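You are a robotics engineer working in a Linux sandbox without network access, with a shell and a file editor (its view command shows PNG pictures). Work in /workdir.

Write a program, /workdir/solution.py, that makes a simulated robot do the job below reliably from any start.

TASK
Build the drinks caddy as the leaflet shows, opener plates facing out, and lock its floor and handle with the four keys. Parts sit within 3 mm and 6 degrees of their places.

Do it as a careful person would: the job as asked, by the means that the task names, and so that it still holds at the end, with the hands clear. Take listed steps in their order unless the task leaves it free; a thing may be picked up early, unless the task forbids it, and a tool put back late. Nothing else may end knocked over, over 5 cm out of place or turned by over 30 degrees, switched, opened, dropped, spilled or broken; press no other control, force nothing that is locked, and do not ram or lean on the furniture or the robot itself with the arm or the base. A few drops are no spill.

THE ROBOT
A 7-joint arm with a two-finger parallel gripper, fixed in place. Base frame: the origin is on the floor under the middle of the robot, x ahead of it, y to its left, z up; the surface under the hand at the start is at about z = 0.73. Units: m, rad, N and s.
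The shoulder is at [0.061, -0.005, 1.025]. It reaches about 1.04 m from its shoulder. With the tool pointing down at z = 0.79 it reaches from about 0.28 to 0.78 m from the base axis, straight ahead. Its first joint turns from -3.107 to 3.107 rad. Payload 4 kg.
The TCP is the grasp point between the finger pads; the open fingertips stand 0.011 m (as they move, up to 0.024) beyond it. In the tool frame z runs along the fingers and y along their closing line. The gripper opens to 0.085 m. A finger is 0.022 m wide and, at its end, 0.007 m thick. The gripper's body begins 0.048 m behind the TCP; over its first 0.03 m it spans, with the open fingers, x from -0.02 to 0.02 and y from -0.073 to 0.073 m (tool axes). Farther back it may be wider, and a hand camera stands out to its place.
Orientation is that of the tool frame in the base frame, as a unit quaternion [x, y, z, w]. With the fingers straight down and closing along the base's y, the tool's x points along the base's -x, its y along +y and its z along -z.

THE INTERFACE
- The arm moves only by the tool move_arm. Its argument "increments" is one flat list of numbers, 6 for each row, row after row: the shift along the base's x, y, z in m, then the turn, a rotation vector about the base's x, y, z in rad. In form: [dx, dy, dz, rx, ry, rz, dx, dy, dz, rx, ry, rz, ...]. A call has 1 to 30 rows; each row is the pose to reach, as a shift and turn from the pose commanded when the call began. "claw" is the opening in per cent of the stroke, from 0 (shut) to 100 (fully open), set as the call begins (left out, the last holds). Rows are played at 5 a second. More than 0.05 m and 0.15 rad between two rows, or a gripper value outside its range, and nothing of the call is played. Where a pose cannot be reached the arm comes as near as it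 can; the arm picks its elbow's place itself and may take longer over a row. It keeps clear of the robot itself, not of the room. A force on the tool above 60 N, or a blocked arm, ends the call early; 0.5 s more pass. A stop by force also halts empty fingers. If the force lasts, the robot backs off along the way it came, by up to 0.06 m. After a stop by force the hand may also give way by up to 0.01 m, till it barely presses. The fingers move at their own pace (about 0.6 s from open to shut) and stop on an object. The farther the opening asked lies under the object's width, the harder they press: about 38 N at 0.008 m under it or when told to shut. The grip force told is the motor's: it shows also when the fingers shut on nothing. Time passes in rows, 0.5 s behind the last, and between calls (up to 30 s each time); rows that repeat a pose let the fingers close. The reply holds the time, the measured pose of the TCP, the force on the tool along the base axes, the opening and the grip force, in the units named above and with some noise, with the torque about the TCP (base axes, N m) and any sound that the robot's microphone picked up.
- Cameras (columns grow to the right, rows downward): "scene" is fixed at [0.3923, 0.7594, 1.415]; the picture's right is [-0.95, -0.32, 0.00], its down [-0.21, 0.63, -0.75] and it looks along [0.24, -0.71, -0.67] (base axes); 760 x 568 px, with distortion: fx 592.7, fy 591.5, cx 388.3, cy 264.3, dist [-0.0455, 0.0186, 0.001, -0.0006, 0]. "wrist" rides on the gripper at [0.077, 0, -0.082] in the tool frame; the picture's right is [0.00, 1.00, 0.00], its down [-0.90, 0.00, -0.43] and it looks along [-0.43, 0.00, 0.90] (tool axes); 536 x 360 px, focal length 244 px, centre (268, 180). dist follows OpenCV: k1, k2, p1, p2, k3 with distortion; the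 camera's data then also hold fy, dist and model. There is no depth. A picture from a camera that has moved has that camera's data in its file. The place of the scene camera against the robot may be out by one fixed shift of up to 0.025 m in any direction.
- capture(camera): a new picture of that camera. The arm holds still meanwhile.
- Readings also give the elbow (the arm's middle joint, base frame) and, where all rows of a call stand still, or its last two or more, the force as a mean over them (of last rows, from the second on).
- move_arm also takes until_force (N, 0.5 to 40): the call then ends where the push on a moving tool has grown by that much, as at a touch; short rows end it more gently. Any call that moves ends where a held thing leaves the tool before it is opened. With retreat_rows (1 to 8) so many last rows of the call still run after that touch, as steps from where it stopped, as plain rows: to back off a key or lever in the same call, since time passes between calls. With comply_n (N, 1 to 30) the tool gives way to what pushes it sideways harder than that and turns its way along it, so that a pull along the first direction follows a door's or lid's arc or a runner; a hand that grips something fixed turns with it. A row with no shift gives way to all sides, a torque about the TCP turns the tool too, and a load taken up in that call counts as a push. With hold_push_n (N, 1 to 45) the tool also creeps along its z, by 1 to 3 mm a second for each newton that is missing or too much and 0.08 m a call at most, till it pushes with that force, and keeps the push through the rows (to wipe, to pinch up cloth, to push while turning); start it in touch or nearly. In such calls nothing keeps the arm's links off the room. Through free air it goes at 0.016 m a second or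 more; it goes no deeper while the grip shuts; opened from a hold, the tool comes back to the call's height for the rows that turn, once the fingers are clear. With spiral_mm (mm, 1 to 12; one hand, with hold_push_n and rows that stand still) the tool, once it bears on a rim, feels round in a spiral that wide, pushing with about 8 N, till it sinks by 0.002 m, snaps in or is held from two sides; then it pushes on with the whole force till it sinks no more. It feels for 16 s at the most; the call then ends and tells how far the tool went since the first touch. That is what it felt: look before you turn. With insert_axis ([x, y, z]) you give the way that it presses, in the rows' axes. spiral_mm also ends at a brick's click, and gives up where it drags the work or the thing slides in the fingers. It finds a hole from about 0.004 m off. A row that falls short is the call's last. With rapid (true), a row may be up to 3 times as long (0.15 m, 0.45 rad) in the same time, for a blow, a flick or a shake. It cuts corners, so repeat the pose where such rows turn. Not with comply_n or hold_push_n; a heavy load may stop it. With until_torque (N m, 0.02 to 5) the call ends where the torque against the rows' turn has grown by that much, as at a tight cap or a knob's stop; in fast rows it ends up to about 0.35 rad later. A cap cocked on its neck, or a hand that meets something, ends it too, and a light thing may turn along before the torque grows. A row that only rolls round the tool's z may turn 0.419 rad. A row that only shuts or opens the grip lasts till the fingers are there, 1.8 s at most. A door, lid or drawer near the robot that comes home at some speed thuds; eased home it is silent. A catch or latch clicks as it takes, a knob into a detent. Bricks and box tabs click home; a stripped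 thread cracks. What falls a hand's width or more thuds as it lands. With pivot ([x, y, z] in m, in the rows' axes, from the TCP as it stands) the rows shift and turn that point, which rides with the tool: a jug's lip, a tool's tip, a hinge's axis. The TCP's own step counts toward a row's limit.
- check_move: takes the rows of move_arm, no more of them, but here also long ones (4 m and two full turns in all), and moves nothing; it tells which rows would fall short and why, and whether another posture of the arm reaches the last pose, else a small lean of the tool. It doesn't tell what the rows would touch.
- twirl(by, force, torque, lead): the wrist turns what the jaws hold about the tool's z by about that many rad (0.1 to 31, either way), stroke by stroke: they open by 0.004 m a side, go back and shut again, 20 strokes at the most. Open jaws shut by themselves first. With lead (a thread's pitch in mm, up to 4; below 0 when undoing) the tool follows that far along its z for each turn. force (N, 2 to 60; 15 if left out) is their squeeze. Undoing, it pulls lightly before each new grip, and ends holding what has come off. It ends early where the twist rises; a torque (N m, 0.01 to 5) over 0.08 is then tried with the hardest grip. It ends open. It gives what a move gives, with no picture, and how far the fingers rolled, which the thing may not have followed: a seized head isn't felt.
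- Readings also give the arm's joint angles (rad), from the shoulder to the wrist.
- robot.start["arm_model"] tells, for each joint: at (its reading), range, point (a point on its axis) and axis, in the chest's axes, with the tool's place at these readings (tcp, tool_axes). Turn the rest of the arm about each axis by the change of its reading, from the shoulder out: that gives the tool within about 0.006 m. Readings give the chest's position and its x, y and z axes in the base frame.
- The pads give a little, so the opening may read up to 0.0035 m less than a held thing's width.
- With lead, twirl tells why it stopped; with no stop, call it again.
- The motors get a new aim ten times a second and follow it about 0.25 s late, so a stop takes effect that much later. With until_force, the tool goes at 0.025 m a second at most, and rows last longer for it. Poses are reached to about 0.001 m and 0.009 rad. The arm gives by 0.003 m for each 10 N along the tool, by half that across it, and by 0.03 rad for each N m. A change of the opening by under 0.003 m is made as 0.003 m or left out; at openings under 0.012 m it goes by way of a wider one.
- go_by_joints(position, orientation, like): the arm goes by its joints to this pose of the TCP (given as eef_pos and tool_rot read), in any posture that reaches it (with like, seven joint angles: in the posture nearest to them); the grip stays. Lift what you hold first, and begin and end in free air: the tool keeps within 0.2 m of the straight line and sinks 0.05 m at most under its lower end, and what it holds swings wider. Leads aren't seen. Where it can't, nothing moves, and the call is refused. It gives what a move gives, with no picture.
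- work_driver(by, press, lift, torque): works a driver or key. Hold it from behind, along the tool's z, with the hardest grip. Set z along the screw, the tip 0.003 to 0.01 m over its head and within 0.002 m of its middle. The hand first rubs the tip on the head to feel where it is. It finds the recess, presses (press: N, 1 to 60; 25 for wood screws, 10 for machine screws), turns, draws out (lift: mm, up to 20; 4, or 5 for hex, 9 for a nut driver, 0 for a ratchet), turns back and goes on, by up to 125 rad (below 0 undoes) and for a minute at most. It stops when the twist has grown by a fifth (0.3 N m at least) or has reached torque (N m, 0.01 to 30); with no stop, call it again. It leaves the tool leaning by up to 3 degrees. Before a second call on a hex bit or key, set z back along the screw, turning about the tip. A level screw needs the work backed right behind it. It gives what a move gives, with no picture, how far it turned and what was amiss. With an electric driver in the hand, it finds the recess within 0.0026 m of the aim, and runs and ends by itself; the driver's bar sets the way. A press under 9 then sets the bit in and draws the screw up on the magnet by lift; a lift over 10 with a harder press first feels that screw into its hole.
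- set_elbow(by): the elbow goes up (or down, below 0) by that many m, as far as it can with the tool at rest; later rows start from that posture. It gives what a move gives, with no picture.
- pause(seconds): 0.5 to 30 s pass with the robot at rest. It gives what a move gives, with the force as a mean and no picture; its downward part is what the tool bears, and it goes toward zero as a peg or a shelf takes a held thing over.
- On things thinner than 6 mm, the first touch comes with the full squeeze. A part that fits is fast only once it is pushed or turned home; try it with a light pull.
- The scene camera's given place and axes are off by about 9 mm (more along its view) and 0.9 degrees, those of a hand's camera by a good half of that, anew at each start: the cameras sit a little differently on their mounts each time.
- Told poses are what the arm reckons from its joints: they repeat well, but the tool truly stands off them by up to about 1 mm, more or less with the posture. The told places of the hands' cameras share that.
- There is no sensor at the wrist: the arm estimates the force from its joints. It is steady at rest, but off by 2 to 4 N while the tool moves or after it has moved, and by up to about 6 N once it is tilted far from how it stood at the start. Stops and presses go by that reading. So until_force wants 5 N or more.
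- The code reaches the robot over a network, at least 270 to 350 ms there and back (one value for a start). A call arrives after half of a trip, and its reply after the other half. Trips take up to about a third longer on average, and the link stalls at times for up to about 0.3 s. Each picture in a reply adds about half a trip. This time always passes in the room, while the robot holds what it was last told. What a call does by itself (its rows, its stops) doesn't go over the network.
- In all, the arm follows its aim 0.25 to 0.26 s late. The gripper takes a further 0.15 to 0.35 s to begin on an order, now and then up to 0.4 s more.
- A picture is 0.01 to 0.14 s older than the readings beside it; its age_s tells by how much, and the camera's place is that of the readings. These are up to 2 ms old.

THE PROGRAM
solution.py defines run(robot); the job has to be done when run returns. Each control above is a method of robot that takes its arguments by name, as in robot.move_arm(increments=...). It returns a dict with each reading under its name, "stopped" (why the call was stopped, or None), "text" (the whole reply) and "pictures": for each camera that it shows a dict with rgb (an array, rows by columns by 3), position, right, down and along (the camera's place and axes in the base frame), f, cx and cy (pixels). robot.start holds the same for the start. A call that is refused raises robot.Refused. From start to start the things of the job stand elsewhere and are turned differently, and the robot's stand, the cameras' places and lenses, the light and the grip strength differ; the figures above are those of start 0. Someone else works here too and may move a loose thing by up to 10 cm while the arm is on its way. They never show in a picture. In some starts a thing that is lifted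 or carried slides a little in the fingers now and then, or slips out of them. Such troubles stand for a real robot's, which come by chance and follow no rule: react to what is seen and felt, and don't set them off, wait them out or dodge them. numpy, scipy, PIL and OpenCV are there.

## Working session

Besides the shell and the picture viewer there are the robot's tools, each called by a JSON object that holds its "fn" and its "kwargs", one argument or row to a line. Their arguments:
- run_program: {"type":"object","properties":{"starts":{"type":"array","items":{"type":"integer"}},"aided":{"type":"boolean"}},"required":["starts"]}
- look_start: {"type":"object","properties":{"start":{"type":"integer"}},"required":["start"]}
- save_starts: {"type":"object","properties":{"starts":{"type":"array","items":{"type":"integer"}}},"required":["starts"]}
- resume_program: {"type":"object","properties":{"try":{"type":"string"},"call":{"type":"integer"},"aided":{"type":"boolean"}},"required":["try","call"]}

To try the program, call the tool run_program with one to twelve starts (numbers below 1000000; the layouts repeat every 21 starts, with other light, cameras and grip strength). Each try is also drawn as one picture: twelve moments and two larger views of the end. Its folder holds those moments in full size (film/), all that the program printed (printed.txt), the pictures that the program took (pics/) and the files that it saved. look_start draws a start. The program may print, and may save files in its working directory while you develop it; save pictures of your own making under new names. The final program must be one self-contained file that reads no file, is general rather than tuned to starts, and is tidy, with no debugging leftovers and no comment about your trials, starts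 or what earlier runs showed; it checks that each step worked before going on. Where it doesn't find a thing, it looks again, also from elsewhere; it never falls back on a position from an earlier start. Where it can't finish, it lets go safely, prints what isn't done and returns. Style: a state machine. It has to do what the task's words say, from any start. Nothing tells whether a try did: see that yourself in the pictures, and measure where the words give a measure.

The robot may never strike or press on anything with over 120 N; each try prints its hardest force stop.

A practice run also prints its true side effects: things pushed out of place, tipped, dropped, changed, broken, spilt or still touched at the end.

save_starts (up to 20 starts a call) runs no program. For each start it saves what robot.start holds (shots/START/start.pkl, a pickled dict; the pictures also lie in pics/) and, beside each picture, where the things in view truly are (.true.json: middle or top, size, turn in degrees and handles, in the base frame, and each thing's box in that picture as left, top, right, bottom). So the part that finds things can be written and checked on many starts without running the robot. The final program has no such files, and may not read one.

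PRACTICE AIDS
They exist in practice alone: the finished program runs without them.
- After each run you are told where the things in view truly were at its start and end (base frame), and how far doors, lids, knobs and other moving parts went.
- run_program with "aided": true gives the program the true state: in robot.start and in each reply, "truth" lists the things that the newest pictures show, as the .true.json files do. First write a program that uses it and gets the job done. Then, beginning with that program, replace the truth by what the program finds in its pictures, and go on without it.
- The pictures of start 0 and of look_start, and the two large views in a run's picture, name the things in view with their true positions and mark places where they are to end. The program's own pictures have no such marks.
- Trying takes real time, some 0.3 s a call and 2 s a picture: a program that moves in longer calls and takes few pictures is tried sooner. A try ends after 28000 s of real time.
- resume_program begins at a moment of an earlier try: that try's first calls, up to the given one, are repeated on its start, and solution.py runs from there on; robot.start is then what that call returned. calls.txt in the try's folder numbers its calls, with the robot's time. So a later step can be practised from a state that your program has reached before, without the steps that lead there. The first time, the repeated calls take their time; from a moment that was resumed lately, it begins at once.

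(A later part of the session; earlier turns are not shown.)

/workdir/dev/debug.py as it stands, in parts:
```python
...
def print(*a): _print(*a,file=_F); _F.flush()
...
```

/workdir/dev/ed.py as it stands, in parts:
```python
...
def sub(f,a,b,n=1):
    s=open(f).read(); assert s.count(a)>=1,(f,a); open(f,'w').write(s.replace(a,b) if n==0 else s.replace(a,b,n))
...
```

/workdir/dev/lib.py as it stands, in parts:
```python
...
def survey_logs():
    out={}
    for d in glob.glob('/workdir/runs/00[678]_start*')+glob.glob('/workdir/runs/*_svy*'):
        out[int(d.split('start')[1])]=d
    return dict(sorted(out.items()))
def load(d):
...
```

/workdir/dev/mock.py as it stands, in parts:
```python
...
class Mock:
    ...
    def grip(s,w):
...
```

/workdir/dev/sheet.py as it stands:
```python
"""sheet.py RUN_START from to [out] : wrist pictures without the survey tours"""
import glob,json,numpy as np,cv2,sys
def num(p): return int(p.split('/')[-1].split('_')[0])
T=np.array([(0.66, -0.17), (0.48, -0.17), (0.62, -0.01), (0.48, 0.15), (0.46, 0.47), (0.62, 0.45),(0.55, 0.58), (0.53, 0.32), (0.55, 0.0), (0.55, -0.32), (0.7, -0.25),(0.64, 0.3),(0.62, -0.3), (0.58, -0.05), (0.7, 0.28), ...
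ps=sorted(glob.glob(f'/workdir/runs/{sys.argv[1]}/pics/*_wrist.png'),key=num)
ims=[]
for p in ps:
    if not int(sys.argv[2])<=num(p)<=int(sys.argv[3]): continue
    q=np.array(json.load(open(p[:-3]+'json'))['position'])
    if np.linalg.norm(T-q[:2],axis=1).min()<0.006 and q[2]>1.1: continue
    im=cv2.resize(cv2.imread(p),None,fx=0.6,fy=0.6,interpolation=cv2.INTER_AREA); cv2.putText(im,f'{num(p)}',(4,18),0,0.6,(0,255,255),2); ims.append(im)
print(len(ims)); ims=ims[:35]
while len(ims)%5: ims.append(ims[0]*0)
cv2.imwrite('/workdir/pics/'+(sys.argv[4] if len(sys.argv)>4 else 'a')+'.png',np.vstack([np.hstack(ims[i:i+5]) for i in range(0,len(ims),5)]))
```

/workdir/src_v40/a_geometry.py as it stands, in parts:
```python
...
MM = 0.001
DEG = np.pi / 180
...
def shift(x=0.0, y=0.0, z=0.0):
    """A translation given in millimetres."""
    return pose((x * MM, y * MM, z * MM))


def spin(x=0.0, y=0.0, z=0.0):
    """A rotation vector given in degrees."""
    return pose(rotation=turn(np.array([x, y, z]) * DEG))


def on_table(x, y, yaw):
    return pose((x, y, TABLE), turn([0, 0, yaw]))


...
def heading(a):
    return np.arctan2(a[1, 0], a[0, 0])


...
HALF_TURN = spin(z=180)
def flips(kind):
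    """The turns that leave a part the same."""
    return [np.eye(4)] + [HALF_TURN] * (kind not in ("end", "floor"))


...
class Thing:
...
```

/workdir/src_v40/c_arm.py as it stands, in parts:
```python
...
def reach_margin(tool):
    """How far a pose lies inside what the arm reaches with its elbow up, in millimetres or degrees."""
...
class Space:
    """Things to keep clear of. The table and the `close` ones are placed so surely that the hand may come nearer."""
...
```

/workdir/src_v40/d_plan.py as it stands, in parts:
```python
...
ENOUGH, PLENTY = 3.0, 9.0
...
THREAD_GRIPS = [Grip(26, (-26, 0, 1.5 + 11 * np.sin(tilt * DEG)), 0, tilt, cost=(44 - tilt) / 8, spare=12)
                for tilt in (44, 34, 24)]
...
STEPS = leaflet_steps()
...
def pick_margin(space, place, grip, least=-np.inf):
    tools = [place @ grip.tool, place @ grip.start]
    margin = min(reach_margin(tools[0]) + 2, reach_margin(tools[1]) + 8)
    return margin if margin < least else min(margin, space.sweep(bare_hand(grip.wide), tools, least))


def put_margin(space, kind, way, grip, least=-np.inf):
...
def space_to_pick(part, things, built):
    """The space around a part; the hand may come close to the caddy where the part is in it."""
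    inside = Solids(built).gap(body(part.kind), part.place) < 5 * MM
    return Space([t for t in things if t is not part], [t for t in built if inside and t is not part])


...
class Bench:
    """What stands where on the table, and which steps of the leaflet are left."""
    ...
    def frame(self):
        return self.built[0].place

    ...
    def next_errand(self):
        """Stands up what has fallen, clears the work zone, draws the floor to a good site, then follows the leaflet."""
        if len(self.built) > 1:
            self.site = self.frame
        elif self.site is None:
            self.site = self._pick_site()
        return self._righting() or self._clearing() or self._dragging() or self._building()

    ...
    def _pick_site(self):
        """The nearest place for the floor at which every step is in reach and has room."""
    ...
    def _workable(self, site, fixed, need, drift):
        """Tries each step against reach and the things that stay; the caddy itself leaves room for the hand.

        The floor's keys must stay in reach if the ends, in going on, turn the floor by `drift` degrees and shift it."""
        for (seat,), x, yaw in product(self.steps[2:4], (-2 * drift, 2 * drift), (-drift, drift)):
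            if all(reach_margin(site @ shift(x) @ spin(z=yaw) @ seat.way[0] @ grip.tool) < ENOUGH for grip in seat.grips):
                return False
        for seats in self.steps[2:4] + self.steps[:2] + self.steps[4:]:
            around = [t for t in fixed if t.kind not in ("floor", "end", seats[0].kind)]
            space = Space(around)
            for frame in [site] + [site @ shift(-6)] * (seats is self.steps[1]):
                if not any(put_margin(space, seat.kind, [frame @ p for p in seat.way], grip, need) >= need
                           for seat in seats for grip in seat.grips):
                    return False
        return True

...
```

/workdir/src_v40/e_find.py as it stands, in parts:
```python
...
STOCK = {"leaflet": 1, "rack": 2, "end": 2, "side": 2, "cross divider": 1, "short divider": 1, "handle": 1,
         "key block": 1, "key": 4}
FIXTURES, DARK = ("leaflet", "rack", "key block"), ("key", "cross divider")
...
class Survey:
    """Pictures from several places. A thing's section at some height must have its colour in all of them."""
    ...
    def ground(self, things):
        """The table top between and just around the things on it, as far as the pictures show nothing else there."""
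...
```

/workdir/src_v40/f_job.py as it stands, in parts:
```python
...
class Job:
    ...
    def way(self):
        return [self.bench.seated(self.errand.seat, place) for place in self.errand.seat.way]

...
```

```bash
cd /workdir && sed -n 1,101p src/d_plan.py; sed -n '/def find_caddy/,/def ground/p' src/e_find.py; sed -n '/^class Fit/,/^def calibrate/p' src/b_vision.py; sed -n 70,200p dev/mock.py; cat dev/lib.py | head -40
```

```text
# ---------------------------------------------------------------- grips and seats

ENOUGH, PLENTY = 3.0, 9.0
SILL, DECK, HOVER = 172.5, 24, 32


class Grip:
    """A way to hold a part. `cost` tells, in millimetres of clearance, how much less it is liked."""

    def __init__(self, width, point, toward, tilt=0, roll=0, cost=0.0, spare=18, approach=40.0, frame=np.eye(4)):
        self.width, self.cost, self.approach = width, cost, approach
        self.wide, self.loose = round(width + spare), round(width + min(spare, 9))
        self.tool = frame @ grasp(point, toward, tilt, roll, width)
        self.start = frame @ shift(z=approach) @ inv(frame) @ self.tool


def key_grip(tilt, cost):
    """Across the head, with the pads set outward so that they stay off the end."""
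    return Grip(28, (11 * np.cos(tilt * DEG) - 4, 0, 23.5 + 11 * np.sin(abs(tilt) * DEG)), 0, tilt, cost=cost, spare=14)


END_GRIPS = [Grip(18, (0, 0, 165), toward, tilt, cost=abs(tilt) / 5, approach=60)
             for toward in (90, -90) for tilt in (0, 10, 20, -10)]
SIDE_GRIPS = [Grip(8, (0, along * sense, 48), 90 * sense, tilt, cost=abs(tilt) / 5 + abs(along - 16) / 8)
              for sense in (1, -1) for along in (16, 28, 0) for tilt in (0, 12, -10)]
CROSS_GRIPS = [Grip(6, (0, along * sense, 29), 90 * sense, tilt, cost=abs(tilt) / 5 + abs(along - 22) / 8)
               for sense in (1, -1) for along in (22, 0) for tilt in (0, 12, 24)]
SHORT_GRIPS = [Grip(6, (0, along * sense, 36), 90 * sense, tilt, cost=abs(along - 20) / 4)
               for sense in (1, -1) for along, tilt in ((20, 12), (20, 9), (25, 15))]
LOW_KEY_GRIPS = [key_grip(tilt, cost) for tilt, cost in ((-27, 0), (-24, 0.5), (-31, 0.5))]
HIGH_KEY_GRIPS = [key_grip(tilt, abs(tilt + 10) / 8) for tilt in (-10, 0, -20, -30)]
THREAD_GRIPS = [Grip(26, (-26, 0, 1.5 + 11 * np.sin(tilt * DEG)), 0, tilt, cost=(44 - tilt) / 8, spare=12)
                for tilt in (44, 34, 24)]
PUSH_GRIPS = [Grip(26, (50, 0, 5), 0, tilt, spare=12) for tilt in (18, 10)]
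CENTRE_GRIPS = [Grip(26, (0, 0, 5), toward, 10, spare=12) for toward in (0, 180)]
DRAG_GRIPS = [Grip(50, (along, 0, 8), toward, tilt, cost=abs(tilt) / 5, spare=14)
              for along in (98, -98) for toward in (0, 180) for tilt in (0, -15, 15)]
PARK_GRIPS = {
    "key": [Grip(width, (0, 0, height), toward, tilt, cost=abs(tilt) / 8 + toward / 90 + (height - 24) / 4, spare=14)
            for width, toward in ((28, 0), (11, 90)) for tilt in (0, -18, 18, -32, 32) for height in (24, 31)],
    "handle": [Grip(26, (along, 0, 7.5), 0, 0, roll, cost=abs(roll) / 4 + abs(along) / 30, spare=12)
               for along in (0, 40, -40) for roll in (0, 8, -8, 14, -14)],
}
SEAT_GRIPS = {"key": LOW_KEY_GRIPS, "handle": THREAD_GRIPS, "end": END_GRIPS, "side": SIDE_GRIPS,
              "cross divider": CROSS_GRIPS, "short divider": SHORT_GRIPS}


def bar_grips(rest, low, high, depth, spare):
    """Grips for a lying end, on the bar between its rim and a hole; one finger goes into the hole."""
    frame = shift(z=(low + high) / 2) @ pose(rotation=RESTS["end"][rest][:3, :3].T)
    return [Grip(high - low, (0, 0, 9 - depth), toward, spare=spare, frame=frame) for toward in (90, -90)]


@lru_cache(maxsize=None)
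def turning_grips(kind, rest):
    """Grips across the axis about which a fallen part turns to its next rest; the hand leans before and after.

    An end is too wide for that, and is taken by the bar over its hole."""
    if kind == "end":
        return bar_grips(rest, 191.7, 212, 16.5, 7)
    grips, then = [], RESTS[kind][NEXT_REST[kind][rest]][2]
    for up in [(RESTS[kind][rest] @ flip)[2] for flip in flips(kind)]:
        axis = np.cross(up[:3], then[:3]) / np.linalg.norm(np.cross(up[:3], then[:3]))
        frame = pose(rotation=np.c_[np.cross(axis, up[:3]), axis, up[:3]])
        points = apply(inv(frame), SHAPES[kind].solids[0][1]) / MM
        low, high = points.min(0), points.max(0)
        for tilt, inset in [(45, 30), (35, 30), (55, 30)] + [(45, 8), (55, 4)] * (kind in BOARDS):
            point = np.maximum((low + high) / 2, high - (inset, np.inf, 30))
            sin, cos = np.sin(tilt * DEG), np.cos(tilt * DEG)
            lowest = (1.5 + 11 * cos - then[3] / MM, -np.inf, 1.5 + 11 * sin - up[3] / MM)
            tip = np.maximum(point - 8 * np.array([sin, 0, cos]), lowest)
            cost = (abs(tilt - 45) + 30 - inset) / 6
            grips += [Grip(high[1] - low[1], tip, toward, tilt * sense, cost=cost, spare=12, frame=frame)
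                      for toward, sense in ((0, -1), (180, 1))]
    return grips


@lru_cache(maxsize=None)
def shifting_grips(kind, rest):
    """Grips from above for a fallen part that first has to go to a better spot."""
    if kind == "end":
        return turning_grips(kind, rest) + bar_grips(rest, 0, 11.5, 12, 5) if rest else END_GRIPS
    points, grips = apply(RESTS[kind][rest], body(kind).cloud) / MM, []
    size = np.ptp(points, axis=0)
    for axis, toward in ((1, 0), (1, 180), (0, 90), (0, -90)):
        length = size[1 - axis]
        for along in length * np.array([0, 0.28, -0.28, 0.42, -0.42]) if length > 100 else (0, 9, -9, 18, -18):
            spanned, touched = (points[np.abs(points[:, 1 - axis] - along) < half, axis] for half in (12, 7))
            if not len(touched) or np.ptp(touched) < np.ptp(spanned) - 0.5 or np.ptp(touched) > 75:
                continue
            width, centre = np.ptp(touched), (touched.min() + touched.max()) / 2
            for tilt in (0, 20, -20, 35, -35):
                height = max(1.5 + 11 * np.sin(abs(tilt) * DEG), size[2] - 24)
                cost = abs(tilt) / 8 + width / 20 + 6 * abs(along) / length
                grips.append(Grip(width, np.r_[np.roll((along, centre), 1 - axis), height], toward, tilt, cost=cost,
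                                  spare=12, frame=inv(RESTS[kind][rest])))
    return grips


    def find_caddy(self, built, known):
        """Moves the caddy's parts to where the pictures show them; returns whether they do."""
        fit, frame = fit_on_table(self.views, built, known), built[0].place
        if fit.score > SURE:
            fit.adopt()
            return True
        if len(built) == 1:
            floor = Thing("floor", self.candidates("floor", 0, known, 1)[0][1])
            floor.place = min((floor.place, floor.place @ HALF_TURN), key=lambda p: apart(p, frame)[1])
            found = [floor] if self.rate(floor, known) > SURE else []
        else:
            seeds = [frame @ shift(x, y) for x in range(-100, 101, 25) for y in range(-100, 101, 25)]
            found = self.find_group([Thing(t.kind, inv(frame) @ t.place) for t in built], seeds, known, SURE)
        for thing, moved in zip(built, found):
            thing.place = moved.place
        return bool(found)

    def ground(self, things):
class Fit:
    """Lays a rigid group of things on the edges in some pictures, beginning from the step `seed`.

    `prior` gives how far the group may be off, in the axes of `frame` (mm and degrees);
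    `search` maps up to three of these six freedoms to a range that is tried throughout."""

    UNIT = np.array([MM] * 3 + [DEG] * 3)

    def __init__(self, views, things, others, frame, prior, search=None, seed=(0,) * 6):
        self.views, self.things, self.others, self.frame = views, things, others, frame
        self.score, self.count, self.move = 0.0, 0, np.eye(4)
        self._advance(np.array(seed) * self.UNIT)
        if search:
            self._search(search)
        taken = np.zeros(6)
        for widths in ((1.5, 1.2, 1.0), (0.9, 0.7, 0.6, 0.6)):
            groups = self._sample(3)
            if not groups:
                return
            motions = [g.motion(self.move @ frame) for g in groups]
            step = solve(groups, motions, np.array(prior) * self.UNIT, taken, widths)
            taken += step
            self._advance(step)
        hits = [g.match(m @ step, 0.8)[1] > 0.2 for g, m in zip(groups, motions)]
        weights = np.sqrt(np.concatenate([g.weight for g in groups]))
        self.count = len(weights)
        self.score = weights @ np.concatenate(hits) / (weights.sum() + 1)

    @property
    def offset(self):
        """The whole step in millimetres and degrees."""
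        return to_step(inv(self.frame) @ self.move @ self.frame) / self.UNIT

    def moved(self):
        return [Thing(t.kind, from_step(to_step(self.move @ t.place)), t.shape) for t in self.things]

    def adopt(self):
        """Moves things that stand on the table to their new places, at the heights they had."""
        for thing, moved in zip(self.things, self.moved()):
            step = step_between(thing.place, moved.place) * (1, 1, 0, 0, 0, 1)
            thing.place = from_step(to_step(stepped(thing.place, step)))

    def _advance(self, step):
        self.move = self.move @ self.frame @ from_step(step) @ inv(self.frame)

    def _sample(self, reach, spacing=3.0):
        groups = [Samples(view, self.moved(), self.others, reach, spacing) for view in self.views]
        return [g for g in groups if g.count]

    def _search(self, search):
        groups, frame = self._sample(1, 5.0), self.move @ self.frame
        if not groups:
            return
        speed = np.percentile(np.abs(np.vstack([g.motion(frame) for g in groups])), 90, axis=0) * self.UNIT
        spans = {axis: span * speed[axis] for axis, span in search.items()}
        lines = [np.linspace(-span, span, 2 * int(np.clip(np.ceil(spans[axis]), 1, 12)) + 1) * self.UNIT[axis]
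                 for axis, span in search.items()]
        steps = np.zeros((np.prod([len(line) for line in lines]), 6))
        steps[:, list(search)] = np.stack(np.meshgrid(*lines), -1).reshape(-1, len(lines))
        groups = self._sample(int(min(sum(spans.values()), 45)) + 1, 5.0)
        self._advance(steps[sum(g.votes(g.motion(frame), steps) for g in groups).argmax()])


def fit_on_table(views, things, others, seeds=((0,) * 6,)):
    """The best fit of things that can only have slid and turned on the table."""
    frame, others = levelled(things[0].place), Solids(others)
    prior = [4, 4, 0.1 if things[0].kind == "key" else 0.5, 0.03, 0.03, 3]
    fits = [Fit(views, things, others, frame, prior, search, seed) for seed in seeds for search in (None, {0: 6, 1: 6, 5: 4})]
    return max(fits, key=lambda fit: fit.score - 0.04 * (fit is not fits[0]))


def calibrate(views, floor, others):
        if not s.held: s.w=w
    def move_arm(s,increments,claw=None,until_force=None,**k):
        R=np.reshape(increments,(-1,6)); assert 1<=len(R)<=30
        d=np.diff(np.vstack([np.zeros(6),R]),axis=0)
        if np.linalg.norm(d[:,:3],axis=1).max()>0.05: raise s.Refused('long row')
        if claw is not None: s.grip(claw*0.852)
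        t0=s.tool; other=Solids([t for t in s.T if t is not s.held]+[TABLE_TOP])
        for r in R:
            new=stepped(t0,r)
            if reach_margin(new)<-3: print('MOCK out of reach',s.n,reach_margin(new))
            g=other.gap(bare_hand(round(s.w)),new)/MM
            if g<0 and not until_force: print('MOCK hand hits',s.n,round(g,1))
            if s.held:
                p=new@s.H; low=min(q[:,2].min() for q in Solids([Thing(s.held.kind,p)]).points)
                if low<TABLE-1e-5 and until_force and r[2]<-1e-3:
                    s.tool=raised(new,(TABLE-low)/MM); s.held.place=s.tool@s.H; return s.reply('force')
                fl=[t for t in s.T if t.kind=='floor'][0]; q=(inv(fl.place)@p)[:3,3]/MM
                home={'key':2 if q[2]<100 else 168.3,'side':24,'cross divider':48}.get(s.held.kind)
                if home and until_force and r[2]<-1e-3 and abs(q[0])<100 and abs(q[1])<80 and q[2]<home:
                    s.tool=raised(new,home-q[2]); s.held.place=s.tool@s.H; return s.reply('force')
                s.held.place=p
            s.tool=new
        return s.reply()
    def capture(s,camera):
        cam=s.tool@CAMERA_MOUNT; s.n+=1
        rgb=render(cam@from_step(np.array([2,-3,4,.2,-.3,.2])*Fit.UNIT),s.T+[Thing('hand',s.tool,hand_shape(s.w))])
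        return dict(truth=s.truth(),pictures={'wrist':dict(rgb=rgb,position=cam[:3,3],right=cam[:3,0],down=cam[:3,1],along=cam[:3,2],f=244.1,cx=268,cy=180)})
def play(start,events=None):
    d=f'/workdir/runs/mock{start}'; os.makedirs(d,exist_ok=True); os.chdir(d)
    g={}; exec(compile(open('/workdir/solution.py').read(),'solution.py','exec'),g); m=Mock(start,events); g['run'](m); return m
if __name__=='__main__':
    for a in sys.argv[1:]: t0=time.time(); m=play(int(a)); print('mock',a,m.n,'calls',round(time.time()-t0),'s')
import glob,pickle,time,sys
for f in sorted(glob.glob('/workdir/src/*.py')): exec(compile(open(f).read(),f,'exec'))
np.set_printoptions(precision=2,suppress=True,linewidth=200)
TABLE_TOP = Thing("table", on_table(0.6, 0, 0), Shape().solid(2, rectangle(-600, 600, -1200, 1200), -90, 0, 3000))
def survey_logs():
    out={}
    for d in glob.glob('/workdir/runs/00[678]_start*')+glob.glob('/workdir/runs/*_svy*'):
        out[int(d.split('start')[1])]=d
    return dict(sorted(out.items()))
def load(d):
    L=pickle.load(open(d+'/log.pkl','rb'))
    T={}
    for x in L:
        for t in x.get('truth') or []:
            if 'yaw' in t and 'size' in t: T[(t['name'],tuple(t['centre']))]=t
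    things=[]
    for t in T.values():
        k=t['name'].replace('caddy ','').replace('tusk ','').replace('end rack','rack').replace('board rack','rack')
        if k not in SHAPES: continue
        p=on_table(*t['centre'][:2],t['yaw']*DEG); p[2,3]=t['foot_top_z'][0]
        if t['name']=='end rack': p=p@spin(z=180)
        if k=='leaflet': p=p@spin(z=90)@shift(-96.5)
        things.append(Thing(k,p))
    ln=Lens(); V=[View(x['pictures']['wrist'],x['gripper_width']*1000,ln) for x in L[1:] if 'wrist' in x['pictures']]
    return V,things
def draw(view,things,others=(),sc=2,box=None):
    im=cv2.resize(view.rgb,None,fx=sc,fy=sc,interpolation=cv2.INTER_CUBIC).clip(0,255); im=((im/255)**0.8*255).astype(np.uint8)
    for t in things:
        g=Samples(view,[t],Solids([o for o in list(things)+list(others) if o is not t and o.kind!='hand']),3)
        if not g.count: continue
        ok=g.match(np.zeros(g.count),0.8)[1]>0.2
        for u,o in zip(g.pixels,ok): cv2.circle(im,tuple(np.rint(((u+0.5)*sc-0.5)*16).astype(int).tolist()),14,(0,255,0) if o else (255,0,255),-1,cv2.LINE_AA,4)
    if box: im=im[box[1]*sc:box[3]*sc,box[0]*sc:box[2]*sc]
    return im
def sheet(ims,W=2150,name='/workdir/pics/a.png'):
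    x=y=h=0; pl=[]
    for im in ims:
        if x+im.shape[1]>W: x=0;y+=h+2;h=0
        pl.append((x,y)); x+=im.shape[1]+2; h=max(h,im.shape[0])
    M=np.zeros((y+h,max(a+im.shape[1] for (a,b),im in zip(pl,ims)),3),np.uint8)
```

```bash
cd /workdir && sed -n 10,216p src/c_arm.py; cat dev/debug.py | head -60
```

```text
class Trouble(Exception):
    """A step did not go as planned."""


def raised(place, height):
    return shift(z=height) @ place


def wrist_offset(tool):
    return tool[:3, 3] - WRIST * tool[:3, 2] - SHOULDER


def attitude(tool):
    """The tool's lean from straight down, the bearing of the wrist, and the camera's bearing from that."""
    axis = np.cross([0, 0, -1], tool[:3, 2])
    slant = axis * np.arccos(np.clip(-tool[2, 2], -1, 1)) / max(np.linalg.norm(axis), 1e-9)
    offset = wrist_offset(tool)
    bearing = np.arctan2(offset[1], offset[0])
    return slant, bearing, wrap(heading(turn(-slant) @ tool[:3, :3]) - bearing)


def reach_margin(tool):
    """How far a pose lies inside what the arm reaches with its elbow up, in millimetres or degrees."""
    offset = wrist_offset(tool)
    span = np.linalg.norm(offset)
    margin = min(STRETCH - span, span - 0.26) / MM
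    if margin < 0:
        return margin
    along = offset / span
    up = np.array([0, 0, 1]) - along[2] * along
    foot = (UPPER_ARM ** 2 - FOREARM ** 2 + span ** 2) / (2 * span)
    elbow = foot * along + np.sqrt(UPPER_ARM ** 2 - foot ** 2) * up / np.linalg.norm(up)
    bend = np.arccos((offset - elbow) @ tool[:3, 2] / FOREARM) / DEG
    return min(margin, 116 - bend, 155 - abs(attitude(tool)[2]) / DEG)


def drawn_in(tool):
    """The same pose, moved level toward the robot if that is needed to reach it."""
    offset = wrist_offset(tool)
    level = np.linalg.norm(offset[:2])
    excess = max(level - np.sqrt(max((STRETCH - 0.008) ** 2 - offset[2] ** 2, 0.01)), 0)
    return pose(np.r_[-offset[:2] * excess / level, 0]) @ tool


def glide(a, b, length, angle):
    """Poses on the straight line from a to b; the camera never swings past the robot's side."""
    (slant_a, *twist_a), (slant_b, *twist_b) = attitude(a), attitude(b)
    start = np.r_[a[:3, 3], slant_a, sum(twist_a)]
    change = np.r_[b[:3, 3], slant_b, sum(twist_b)] - start
    count = int(np.ceil(max(np.linalg.norm(change[:3]) / length, np.linalg.norm(change[3:]) / angle, 1)))
    steps = start + change * np.arange(1, count + 1)[:, None] / count
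    return [pose(s[:3], turn(s[3:6]) @ turn([0, 0, s[6]]) @ DOWN) for s in steps]


@lru_cache(maxsize=None)
def bare_hand(opening):
    return Solids([Thing("hand", np.eye(4), hand_shape(opening))])


class Space:
    """Things to keep clear of. The table and the `close` ones are placed so surely that the hand may come nearer."""

    FAR, TRUST = 15.0, 4.0

    def __init__(self, things, close=()):
        self.far = Solids([t for t in things if t not in close])
        self.close = Solids(close)

    def gap(self, body, place):
        height = (np.min(body.cloud @ place[2, :3]) + place[2, 3] - TABLE) / MM
        return min(self.far.gap(body, place, self.FAR * MM) / MM,
                   self.close.gap(body, place, self.FAR * MM) / MM + self.TRUST,
                   np.interp(height, (-100, 0, 1.2, 10, 20), (-100, 0, 10, 12, 20)))

    def sweep(self, body, places, least=-np.inf):
        """The smallest gap (mm) of a body on straight lines through some places."""
        smallest = self.gap(body, places[0])
        for a, b in zip(places, places[1:]):
            for place in between(a, b, 0.012, 0.08):
                if smallest < least:
                    return smallest
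                smallest = min(smallest, self.gap(body, place))
        return smallest

    def route(self, bodies, start, end, sag=0):
        """The corners of a clear way from `start` to `end`: up, across and down if that can be.

        The way across leaves room for a held part to slide down by `sag` millimetres."""
        def gap(tool):
            return min(self.gap(body, tool) for body in bodies)

        def clear(a, b, need=12.0):
            return all(reach_margin(p) > -1 and gap(p) >= need for p in glide(a, b, 0.012, 0.08)[::-1])

        leaving, arriving = (min(gap(p) - 0.7, 6.0) for p in (start, end))
        near = np.linalg.norm(start[:2, 3] - end[:2, 3]) < 0.03
        if near and gap(start) > 0 and clear(start, end, min(leaving, arriving) if apart(start, end)[1] < 20 else 12):
            return [start, end]
        for slack in sorted({sag, 0}, reverse=True):
            for level in max(start[2, 3], end[2, 3]) + np.arange(0, 0.4, 0.02):
                up, over = (drawn_in(raised(p, (level - p[2, 3]) / MM)) for p in (start, end))
                if (clear(end, over, arriving) and clear(start, up, leaving) and gap(up) > 9 and clear(up, over)
                        and (not slack or clear(raised(up, -slack), raised(over, -slack), 3))):
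                    return [up, over, end]

        chance = np.random.default_rng(0)
        trees = [[[start]], [[end]]]
        for round_ in range(1500):
            side = round_ % 2
            path = trees[side][chance.integers(len(trees[side]))]
            step = chance.normal((0, 0, 0.04, 0, 0, 0), (0.05, 0.05, 0.04, 0.1, 0.1, 0.2)) * chance.uniform(0.3, 1.5)
            node = stepped(path[-1], step)
            if gap(node) < 12 or not clear(path[-1], node, 12.0 if len(path) > 1 else (leaving, arriving)[side]):
                continue
            trees[side].append(path + [node])
            for other in sorted(trees[1 - side][1:], key=lambda p: len(p) * 40 + apart(p[-1], node)[0])[:2]:
                if clear(node, other[-1]):
                    corners = path + [node] + other[::-1]
                    return (corners[::-1] if side else corners)[1:]
        raise Trouble("no clear way for the arm")


# ---------------------------------------------------------------- the arm

class Arm:
    """`tool` is the measured pose and `aim` the commanded one, which is reckoned along."""

    def __init__(self, robot):
        self.robot, self.lens = robot, Lens()
        self._note(robot.start)
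        self.aim = self.tool

    def _note(self, reply):
        self.tool = pose(reply["eef_pos"], Rotation.from_quat(reply["tool_rot"]).as_matrix())
        self.opening = reply["gripper_width"] / MM
        self.force = np.array(reply["contact_force"])
        self.joints, self.stopped = reply["joint angles"], reply["stopped"]

    def play(self, poses, **options):
        """Goes through the poses; returns False if something stopped the tool."""
        resting = self.force
        for first in range(0, len(poses), 30):
            batch = poses[first:first + 30]
            rows = np.concatenate([step_between(self.aim, p) for p in batch])
            self._note(self.robot.move_arm(increments=rows.tolist(), **options))
            distance, angle = apart(self.tool, batch[-1])
            guarded = "until_force" in options
            pressing = np.linalg.norm(self.force - resting) > options.get("until_force", 15) or (guarded and distance > 6)
            if self.stopped or (not pressing and (distance > 10 or angle > 3)):
                self.aim = self.tool
                return False
            self.aim = stepped(batch[-1], (0.3 if distance < 2 else 0) * step_between(batch[-1], self.tool))
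            if pressing and guarded:
                return False
        return True

    def move(self, target, pace=0.04):
        """Goes straight to a pose; where the arm falls short by itself, it tries once more with its elbow raised."""
        arrived = self.play(glide(self.aim, target, pace, 0.13))
        if not arrived and not self.stopped:
            self.raise_elbow()
            arrived = self.play(glide(self.aim, target, pace, 0.13))
        if not arrived:
            raise Trouble(f"the arm did not get to its pose ({self.stopped})")

    def shifted(self, vector):
        return pose(vector) @ self.aim

    def settle(self, target, point=(0, 0, 0)):
        """Brings a point of the tool's frame exactly to where it lies at the target pose."""
        distance, angle = apart(self.tool, target)
        if distance > 5 or angle > 0.5:
            self.move(target, 0.02)
        goal = apply(target, point) - self.tool[:3, :3] @ point
        if np.linalg.norm(goal - self.tool[:3, 3]) > 0.4 * MM:
            self.move(self.shifted(goal - self.aim[:3, 3]))

    def feel(self, direction, marks, paces, force):
        """Goes slowly past marks (mm) along a direction; returns True if the tool met something."""
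        distances = [0.0]
        for mark, pace in zip(marks, paces):
            count = int(np.ceil(abs(mark - distances[-1]) / pace))
            distances += list(np.linspace(distances[-1], mark, count + 1)[1:])
        return not self.play([self.shifted(np.multiply(direction, d * MM)) for d in distances[1:]], until_force=force)

    def set_opening(self, opening):
        self._note(self.robot.move_arm(increments=[0.0] * 6, claw=float(np.clip(100 * opening / FULL_OPENING, 0, 100))))

    def is_wound(self):
        """Whether the first joint points so far from the wrist that it may run into its stop."""
        return abs(wrap(self.joints[0] - attitude(self.tool)[1])) > 1.4

    def raise_elbow(self):
        self._note(self.robot.set_elbow(by=0.4))

    def swing_to(self, target):
        """Goes by the joints into the elbow-up posture at a pose."""
        _, bearing, twist = attitude(target)
        self._note(self.robot.go_by_joints(
            position=target[:3, 3].tolist(), orientation=Rotation.from_matrix(target[:3, :3]).as_quat().tolist(),
            like=[float(bearing), 0.6, 0.0, 1.3, 0.0, 1.1, float(twist)]))
        self.aim = self.tool

    def look(self, held=()):
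        view = View(self.robot.capture(camera="wrist")["pictures"]["wrist"], self.opening, self.lens, held)
        self.tool = view.tool
        return view


# ================================================================ development only
import pickle, time, traceback
np.set_printoptions(precision=2, suppress=True, linewidth=200)
_F=open('dbg.txt','w'); _print=print
def print(*a): _print(*a,file=_F); _F.flush()
LOG = []; TRUTH = {}; JOB = [None]; NCALL = [0]; LAST = [None]
def _kind(n): return n.replace('caddy ','').replace('tusk ','').replace('end rack','rack').replace('board rack','rack')
def _tplace(t):
    k=_kind(t['name']); p=on_table(*t['centre'][:2],t['yaw']*DEG); p[2,3]=t['foot_top_z'][0]
    if t['name']=='end rack': p=p@spin(z=180)
    if k=='leaflet': p=p@spin(z=90)@shift(-96.5)
    return p
def TRUTH_THINGS():
    return [Thing(_kind(t['name']),_tplace(t)) for t in TRUTH.values() if _kind(t['name']) in SHAPES]
class Spy:
    def __init__(s,r): s.r=r; s.start=r.start; s.Refused=r.Refused; s.t=0
    def rot(s,r):
        R=Rotation.from_quat(r['tool_rot']); d=(R*s.__dict__.get('R',R).inv()).as_rotvec()/DEG; s.R=R; return d.round(1)
    def __getattr__(s,n):
        def f(**k):
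            r=getattr(s.r,n)(**k); NCALL[0]+=1
            if NCALL[0]>1000: print('>> too many calls'); raise SystemExit
            if n=='capture':
                LAST[0]=r.get('truth')
                j=JOB[0]
                for t in r.get('truth') or []:
                    if 'yaw' in t and 'size' in t:
                        if j.calibrated and _kind(t['name']) in SHAPES and t['tilt']>20 and t['foot_top_z'][0]<0.76: print(f"    ?? {t['name']} lies at {t['centre']} yaw {t['yaw']} tilt {t['tilt']}")
                        elif j.calibrated and _kind(t['name']) in SHAPES:
                            q=_tplace(t); pc=r['pictures'][k['camera']]
                            tool=pose(pc['position'],np.c_[pc['right'],pc['down'],pc['along']])@inv(CAMERA_MOUNT)
                            d=min([apart(tool@j.hold if j.hold is not None and o is j.errand.part else o.place,q)[0] for o in j.bench.things if o.kind==_kind(t['name'])] or [0])
                            if d>4.5+6*(t['name']=='caddy leaflet')+9*any(o.kind=='short divider' for o in j.bench.built): print(f"    ?? {t['name']} is {d:.0f} mm off the model: {t['centre']} yaw {t['yaw']} tilt {t['tilt']}")
                LOG.append(dict(picture=r['pictures'][k['camera']],camera=k['camera'],opening=j.arm.opening,mount=j.arm.lens.mount,zoom=j.arm.lens.zoom,truth=r.get('truth'),call=NCALL[0],
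                    things=[(t.kind,t.place.copy(),t in j.bench.built) for t in j.bench.things],hold=j.hold,
                    part=j.bench.things.index(j.errand.part) if j.errand and j.errand.part in j.bench.things else None,state=getattr(j,'dbg',''),seat=j.errand and j.errand.seat.name))
                print(f'    [{NCALL[0]}] picture {len(LOG)-1}')
                if j.errand and 'handle' in j.errand.seat.name and j.dbg not in('approach','carry','check'): _relative(('end','handle','key'))
            elif n!='check_move':
                s.t=r['time_s']
                inc=np.reshape(k.get('increments',[0]*6),(-1,6))
                print(f"    [{NCALL[0]}] {r['time_s']:.0f}s {n[:4]} {len(inc)} {inc[-1]/Fit.UNIT} {' '.join(f'{a[0]}{b:.0f}' for a,b in k.items() if a in('claw','until_force'))} -> {r['eef_pos']} R{s.rot(r)} F{r['contact_force']} T{r['ft_torque']} w{r['gripper_width']*1000:.1f} el{r['elbow'][2]:.2f} q{np.round(r['joint angles'][:3],1)} {(r['stopped'] or '')[:60]}")
            return r
        return f
def _wrap(cls,name):
    f=getattr(cls,name)
    def g(self,*a,**k):
        r=f(self,*a,**k)
        if r is not None and hasattr(r,'score'):
            print(f'    {name} {r.things[0].kind} x{len(r.things)} score {r.score:.2f} n{r.count} off {r.offset}')
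            LOG[-1]['after']=[(t.kind,t.place.copy(),t in self.bench.built) for t in self.bench.things]
        return r
    setattr(cls,name,g)
for _n in ('refit','refit_hold'): _wrap(Job,_n)
def _relative(only=None):
    T=[t for t in LAST[0] or [] if 'yaw' in t and 'size' in t]; fl=[t for t in T if t['name']=='caddy floor']
    if not fl: return
    p=_tplace(fl[0]); p=p@HALF_TURN if p[1,0]<0 else p
```

```bash
cd /workdir && python dev/sheet.py 041_start416 30 200 a && cat > dev/t416.py <<'E'
from lib import *
V,T=load(survey_logs()[17])
b=Bench()
fix=[t for t in T if t.kind in('rack','key block','leaflet')]
print([(t.kind,t.place[:2,3]) for t in fix])
b.ground=Survey(V,T).ground(T)
fl=Thing('floor',on_table(0.668,0.097,97*DEG))
b.built=[fl]+[Thing(s[0].kind,fl.place@s[0].home) for s in STEPS[:8]]
h=Thing('handle',on_table(0.493,0.369,-91*DEG))
ks=[Thing('key',on_table(0.546,0.36,-10*DEG)),Thing('key',on_table(0.483,0.182,18*DEG))]
b.things=b.built+fix+[h]+ks; b.steps=b.steps[8:]; b.site=b.frame
sp=space_to_pick(h,b.things,b.built)
for g in THREAD_GRIPS: print('pick',[round(pick_margin(sp,h.place@f,g),1) for f in flips('handle')],[round(reach_margin(h.place@f@g.tool),1) for f in flips('handle')])
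put=Space([t for t in b.things if t is not h],b.built)
for s in b.steps[0]:
    print('put',[round(put_margin(put,'handle',[b.frame@p for p in s.way],g),1) for g in s.grips],[[round(reach_margin(b.frame@p@g.tool),1) for p in s.way] for g in s.grips])
t0=time.time()
try:
    e=b.next_errand(); print(e.part.kind,e.seat.name,(b.frame@e.seat.home)[:3,3])
except Trouble as x: print(x)
print(time.time()-t0)
E
cd dev && OMP_NUM_THREADS=1 python t416.py
```

```text
33
[('rack', array([ 0.6 , -0.16])), ('key block', array([0.52, 0.12])), ('rack', array([0.65, 0.38])), ('leaflet', array([0.87, 0.04]))]
pick [np.float64(-36.1), np.float64(10.2)] [np.float64(-38.1), np.float64(73.8)]
pick [np.float64(2.3), np.float64(10.3)] [np.float64(0.3), np.float64(82.6)]
pick [np.float64(10.3), np.float64(8.4)] [np.float64(13.3), np.float64(86.9)]
put [np.float64(-43.8), np.float64(-25.1), np.float64(-5.4)] [[np.float64(-43.8), np.float64(-35.2), np.float64(16.5)], [np.float64(-25.1), np.float64(-17.2), np.float64(22.8)], [np.float64(-5.4), np.float64(1.7), np.float64(28.7)]]
put [np.float64(-70.3), np.float64(-49.6), np.float64(-27.5)] [[np.float64(-70.3), np.float64(-61.1), np.float64(7.8)], [np.float64(-49.6), np.float64(-41.1), np.float64(17.0)], [np.float64(-27.5), np.float64(-19.7), np.float64(24.3)]]
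there is no way to bring the handle's first end to its place
0.02640366554260254
```

View /workdir/pics/a.png

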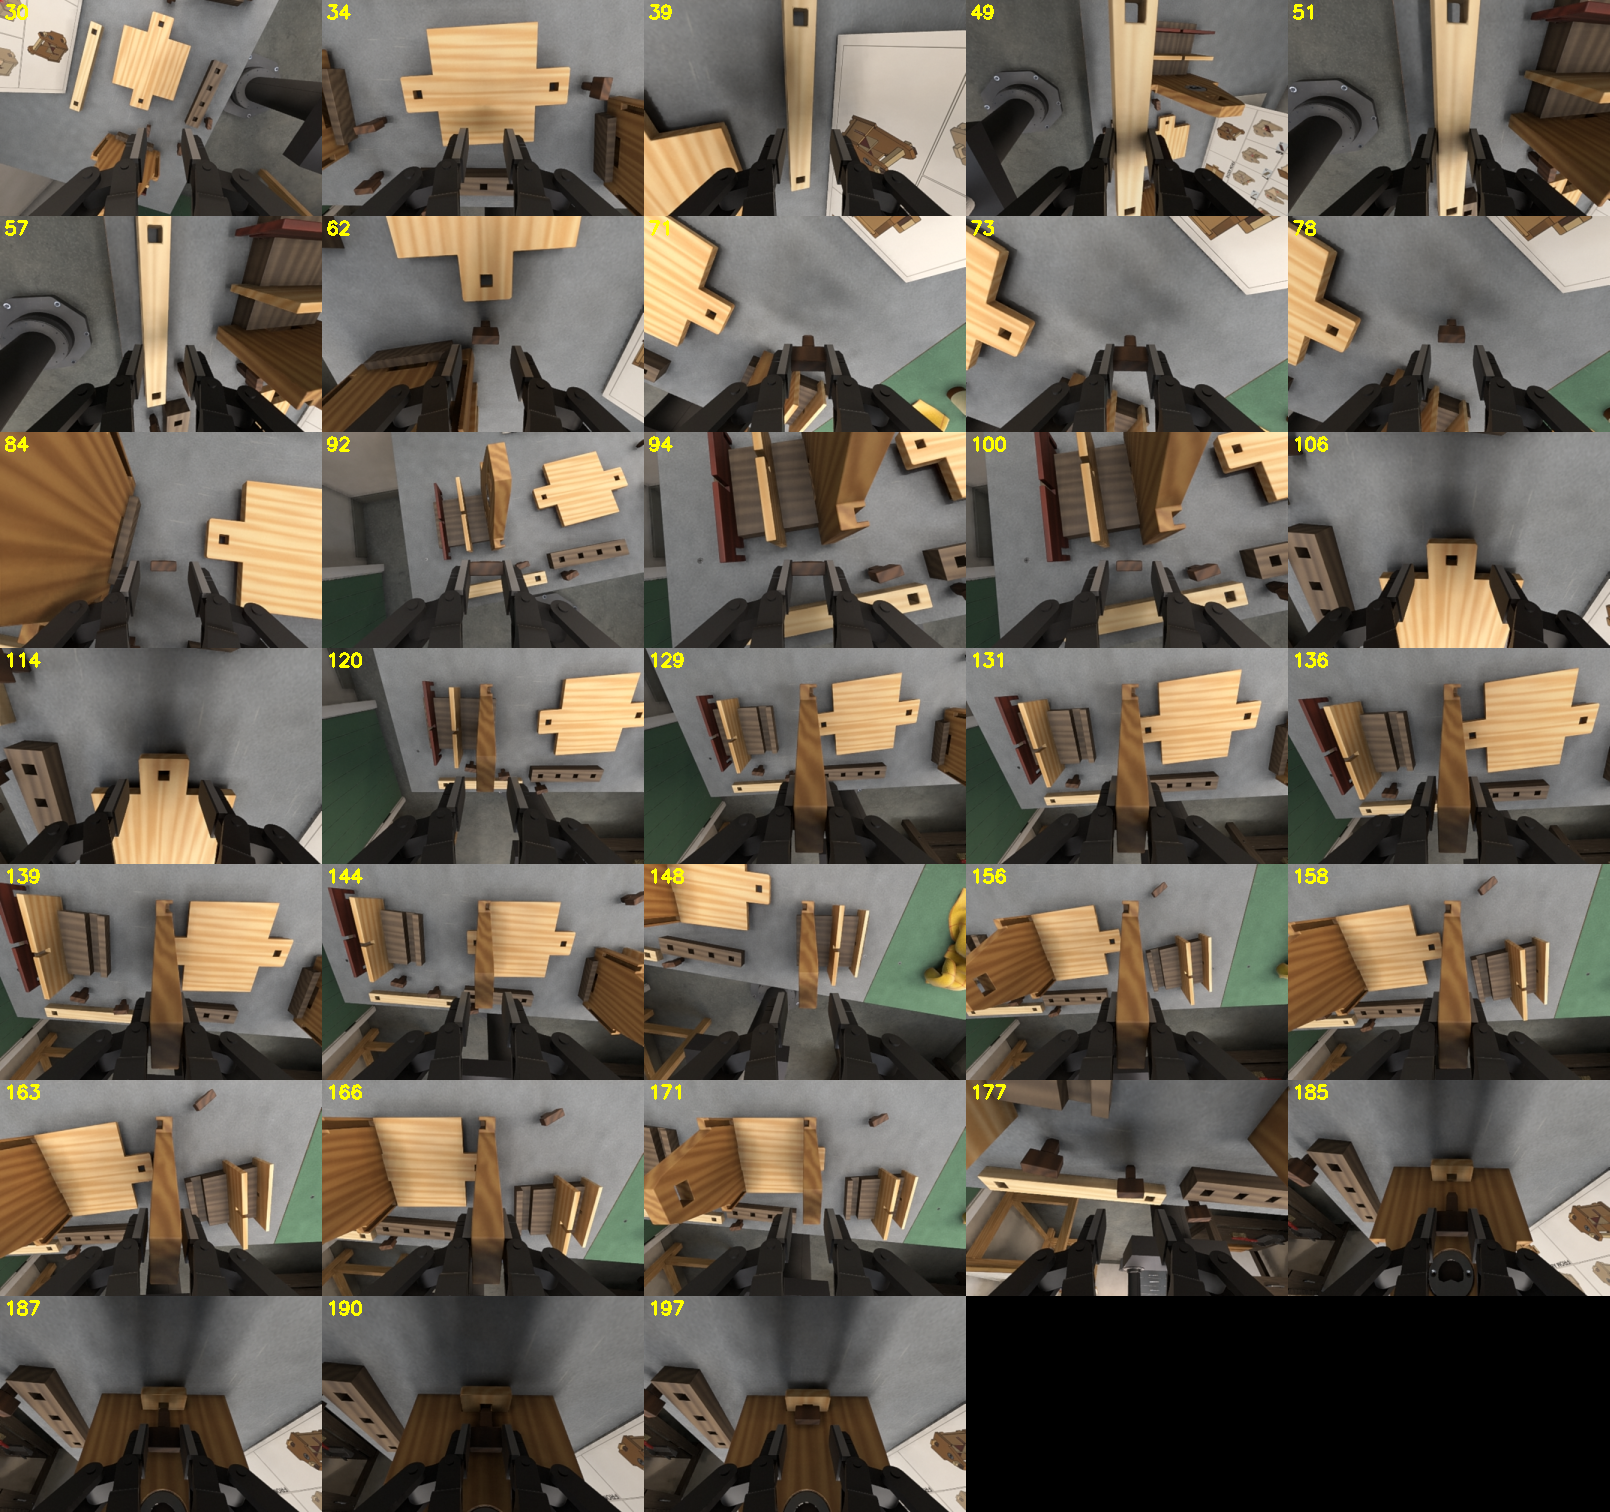

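```bash
cd /workdir/dev && cat > sites.py <<'E'
from lib import *
for k,d in survey_logs().items():
    if k>20: continue
    V,T=load(d); b=Bench(); b.things=T; fl=[t for t in T if t.kind=='floor'][0]
    if fl.place[1,0]<0: fl.place=fl.place@HALF_TURN
    b.built=[fl]; t0=time.time()
    try:
        s=b._pick_site()
        print(k,(s[:2,3]-fl.place[:2,3])/MM,round((heading(s)-heading(fl.place))/DEG),'thread',[round(max(reach_margin(s@se.way[0]@g.tool) for se in STEPS[8])) for g in THREAD_GRIPS],round(time.time()-t0,1))
    except Trouble as x: print(k,x)
E
OMP_NUM_THREADS=1 python sites.py > /tmp/s0.txt; python - <<'E'
from ed import *
sub(D,'''                for tilt in (44, 34, 24)]''','''                for tilt in (44, 34, 24, 16)]''')
sub(D,'''        The floor's keys must stay in reach if the ends, in going on, turn the floor by `drift` degrees and shift it."""
        for (seat,), x, yaw in product(self.steps[2:4], (-2 * drift, 2 * drift), (-drift, drift)):
            if all(reach_margin(site @ shift(x) @ spin(z=yaw) @ seat.way[0] @ grip.tool) < ENOUGH for grip in seat.grips):
                return False
''','''        Later steps must stay in reach if the ends, in going on, turn the floor by `drift` degrees and shift it."""
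        for seats, x, yaw in product(self.steps[2:], (-2 * drift, 2 * drift), (-drift, drift)):
            frame = site @ shift(x) @ spin(z=yaw)
            if all(reach_margin(frame @ seat.way[0] @ grip.tool) < ENOUGH for seat in seats for grip in seat.grips):
                return False
''')
E
OMP_NUM_THREADS=1 python sites.py > /tmp/s1.txt; paste /tmp/s0.txt /tmp/s1.txt; OMP_NUM_THREADS=1 python t416.py; sed -n 1,9p ../src/c_arm.py
```

```text
0 [-30.   0.] 14 thread [23, 29, 35] 0.2	0 [-30.   0.] 14 thread [23, 29, 35, 39] 0.2
1 [0. 0.] 0 thread [31, 37, 43] 0.1	1 [0. 0.] 0 thread [31, 37, 43, 47] 0.1
2 [0. 0.] 0 thread [-7, 9, 20] 0.1	2 [0. 0.] 0 thread [-7, 9, 20, 28] 0.1
3 [0. 0.] 0 thread [25, 32, 39] 0.1	3 [0. 0.] 0 thread [25, 32, 39, 44] 0.1
4 [0. 0.] 0 thread [36, 42, 47] 0.2	4 [0. 0.] 0 thread [36, 42, 47, 50] 0.1
5 [0. 0.] 7 thread [20, 27, 33] 0.1	5 [0. 0.] 7 thread [20, 27, 33, 37] 0.1
6 [ 0. 15.] 0 thread [36, 42, 47] 0.1	6 [ 0. 15.] 0 thread [36, 42, 47, 52] 0.2
7 [0. 0.] 0 thread [27, 34, 40] 0.1	7 [0. 0.] 0 thread [27, 34, 40, 45] 0.1
8 [-15.   0.] 0 thread [29, 35, 41] 0.1	8 [-15.   0.] 0 thread [29, 35, 41, 45] 0.1
9 [ 0. 15.] 0 thread [23, 31, 36] 0.1	9 [ 0. 15.] 0 thread [23, 31, 36, 41] 0.2
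10 [0. 0.] 0 thread [-13, 3, 19] 0.1	10 [0. 0.] 0 thread [-13, 3, 19, 25] 0.1
11 [0. 0.] 7 thread [13, 20, 27] 0.1	11 [0. 0.] 7 thread [13, 20, 27, 33] 0.1
12 [ 0. 15.] 0 thread [21, 28, 34] 0.2	12 [ 0. 15.] 0 thread [21, 28, 34, 39] 0.2
13 [0. 0.] 0 thread [22, 29, 37] 0.1	13 [0. 0.] 0 thread [22, 29, 37, 42] 0.1
14 [0. 0.] 0 thread [41, 47, 52] 0.1	14 [0. 0.] 0 thread [41, 47, 52, 54] 0.1
15 [-30. -45.] 0 thread [39, 45, 50] 0.2	15 [-30. -45.] 0 thread [39, 45, 50, 53] 0.2
16 [0. 0.] 0 thread [20, 27, 31] 0.1	16 [0. 0.] 0 thread [20, 27, 31, 35] 0.1
17 [-15.   0.] 0 thread [-17, 0, 18] 0.1	17 [-15.   0.] 0 thread [-17, 0, 18, 25] 0.1
18 [0. 0.] 0 thread [41, 47, 52] 0.1	18 [0. 0.] 0 thread [41, 47, 52, 55] 0.1
19 [0. 0.] 0 thread [28, 33, 38] 0.2	19 [0. 0.] 0 thread [28, 33, 38, 43] 0.1
[('rack', array([ 0.6 , -0.16])), ('key block', array([0.52, 0.12])), ('rack', array([0.65, 0.38])), ('leaflet', array([0.87, 0.04]))]
pick [np.float64(-36.1), np.float64(10.2)] [np.float64(-38.1), np.float64(73.8)]
pick [np.float64(2.3), np.float64(10.3)] [np.float64(0.3), np.float64(82.6)]
pick [np.float64(10.3), np.float64(8.4)] [np.float64(13.3), np.float64(86.9)]
pick [np.float64(10.3), np.float64(4.3)] [np.float64(15.7), np.float64(85.1)]
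put [np.float64(-43.8), np.float64(-25.1), np.float64(-5.4), np.float64(10.6)] [[np.float64(-43.8), np.float64(-35.2), np.float64(16.5)], [np.float64(-25.1), np.float64(-17.2), np.float64(22.8)], [np.float64(-5.4), np.float64(1.7), np.float64(28.7)], [np.float64(10.6), np.float64(17.0), np.float64(32.9)]]
put [np.float64(-70.3), np.float64(-49.6), np.float64(-27.5), np.float64(-9.3)] [[np.float64(-70.3), np.float64(-61.1), np.float64(7.8)], [np.float64(-49.6), np.float64(-41.1), np.float64(17.0)], [np.float64(-27.5), np.float64(-19.7), np.float64(24.3)], [np.float64(-9.3), np.float64(-2.2), np.float64(29.6)]]
handle handle's first end [0.68 0.02 0.9 ]
0.023177385330200195


# ---------------------------------------------------------------- reach and free space

SHOULDER = np.array([0.061, 0.0, 1.025])
UPPER_ARM, FOREARM, WRIST, STRETCH = 0.4207, 0.3144, 0.3095, 0.727
DOWN = np.diag([1.0, -1.0, -1.0])
```

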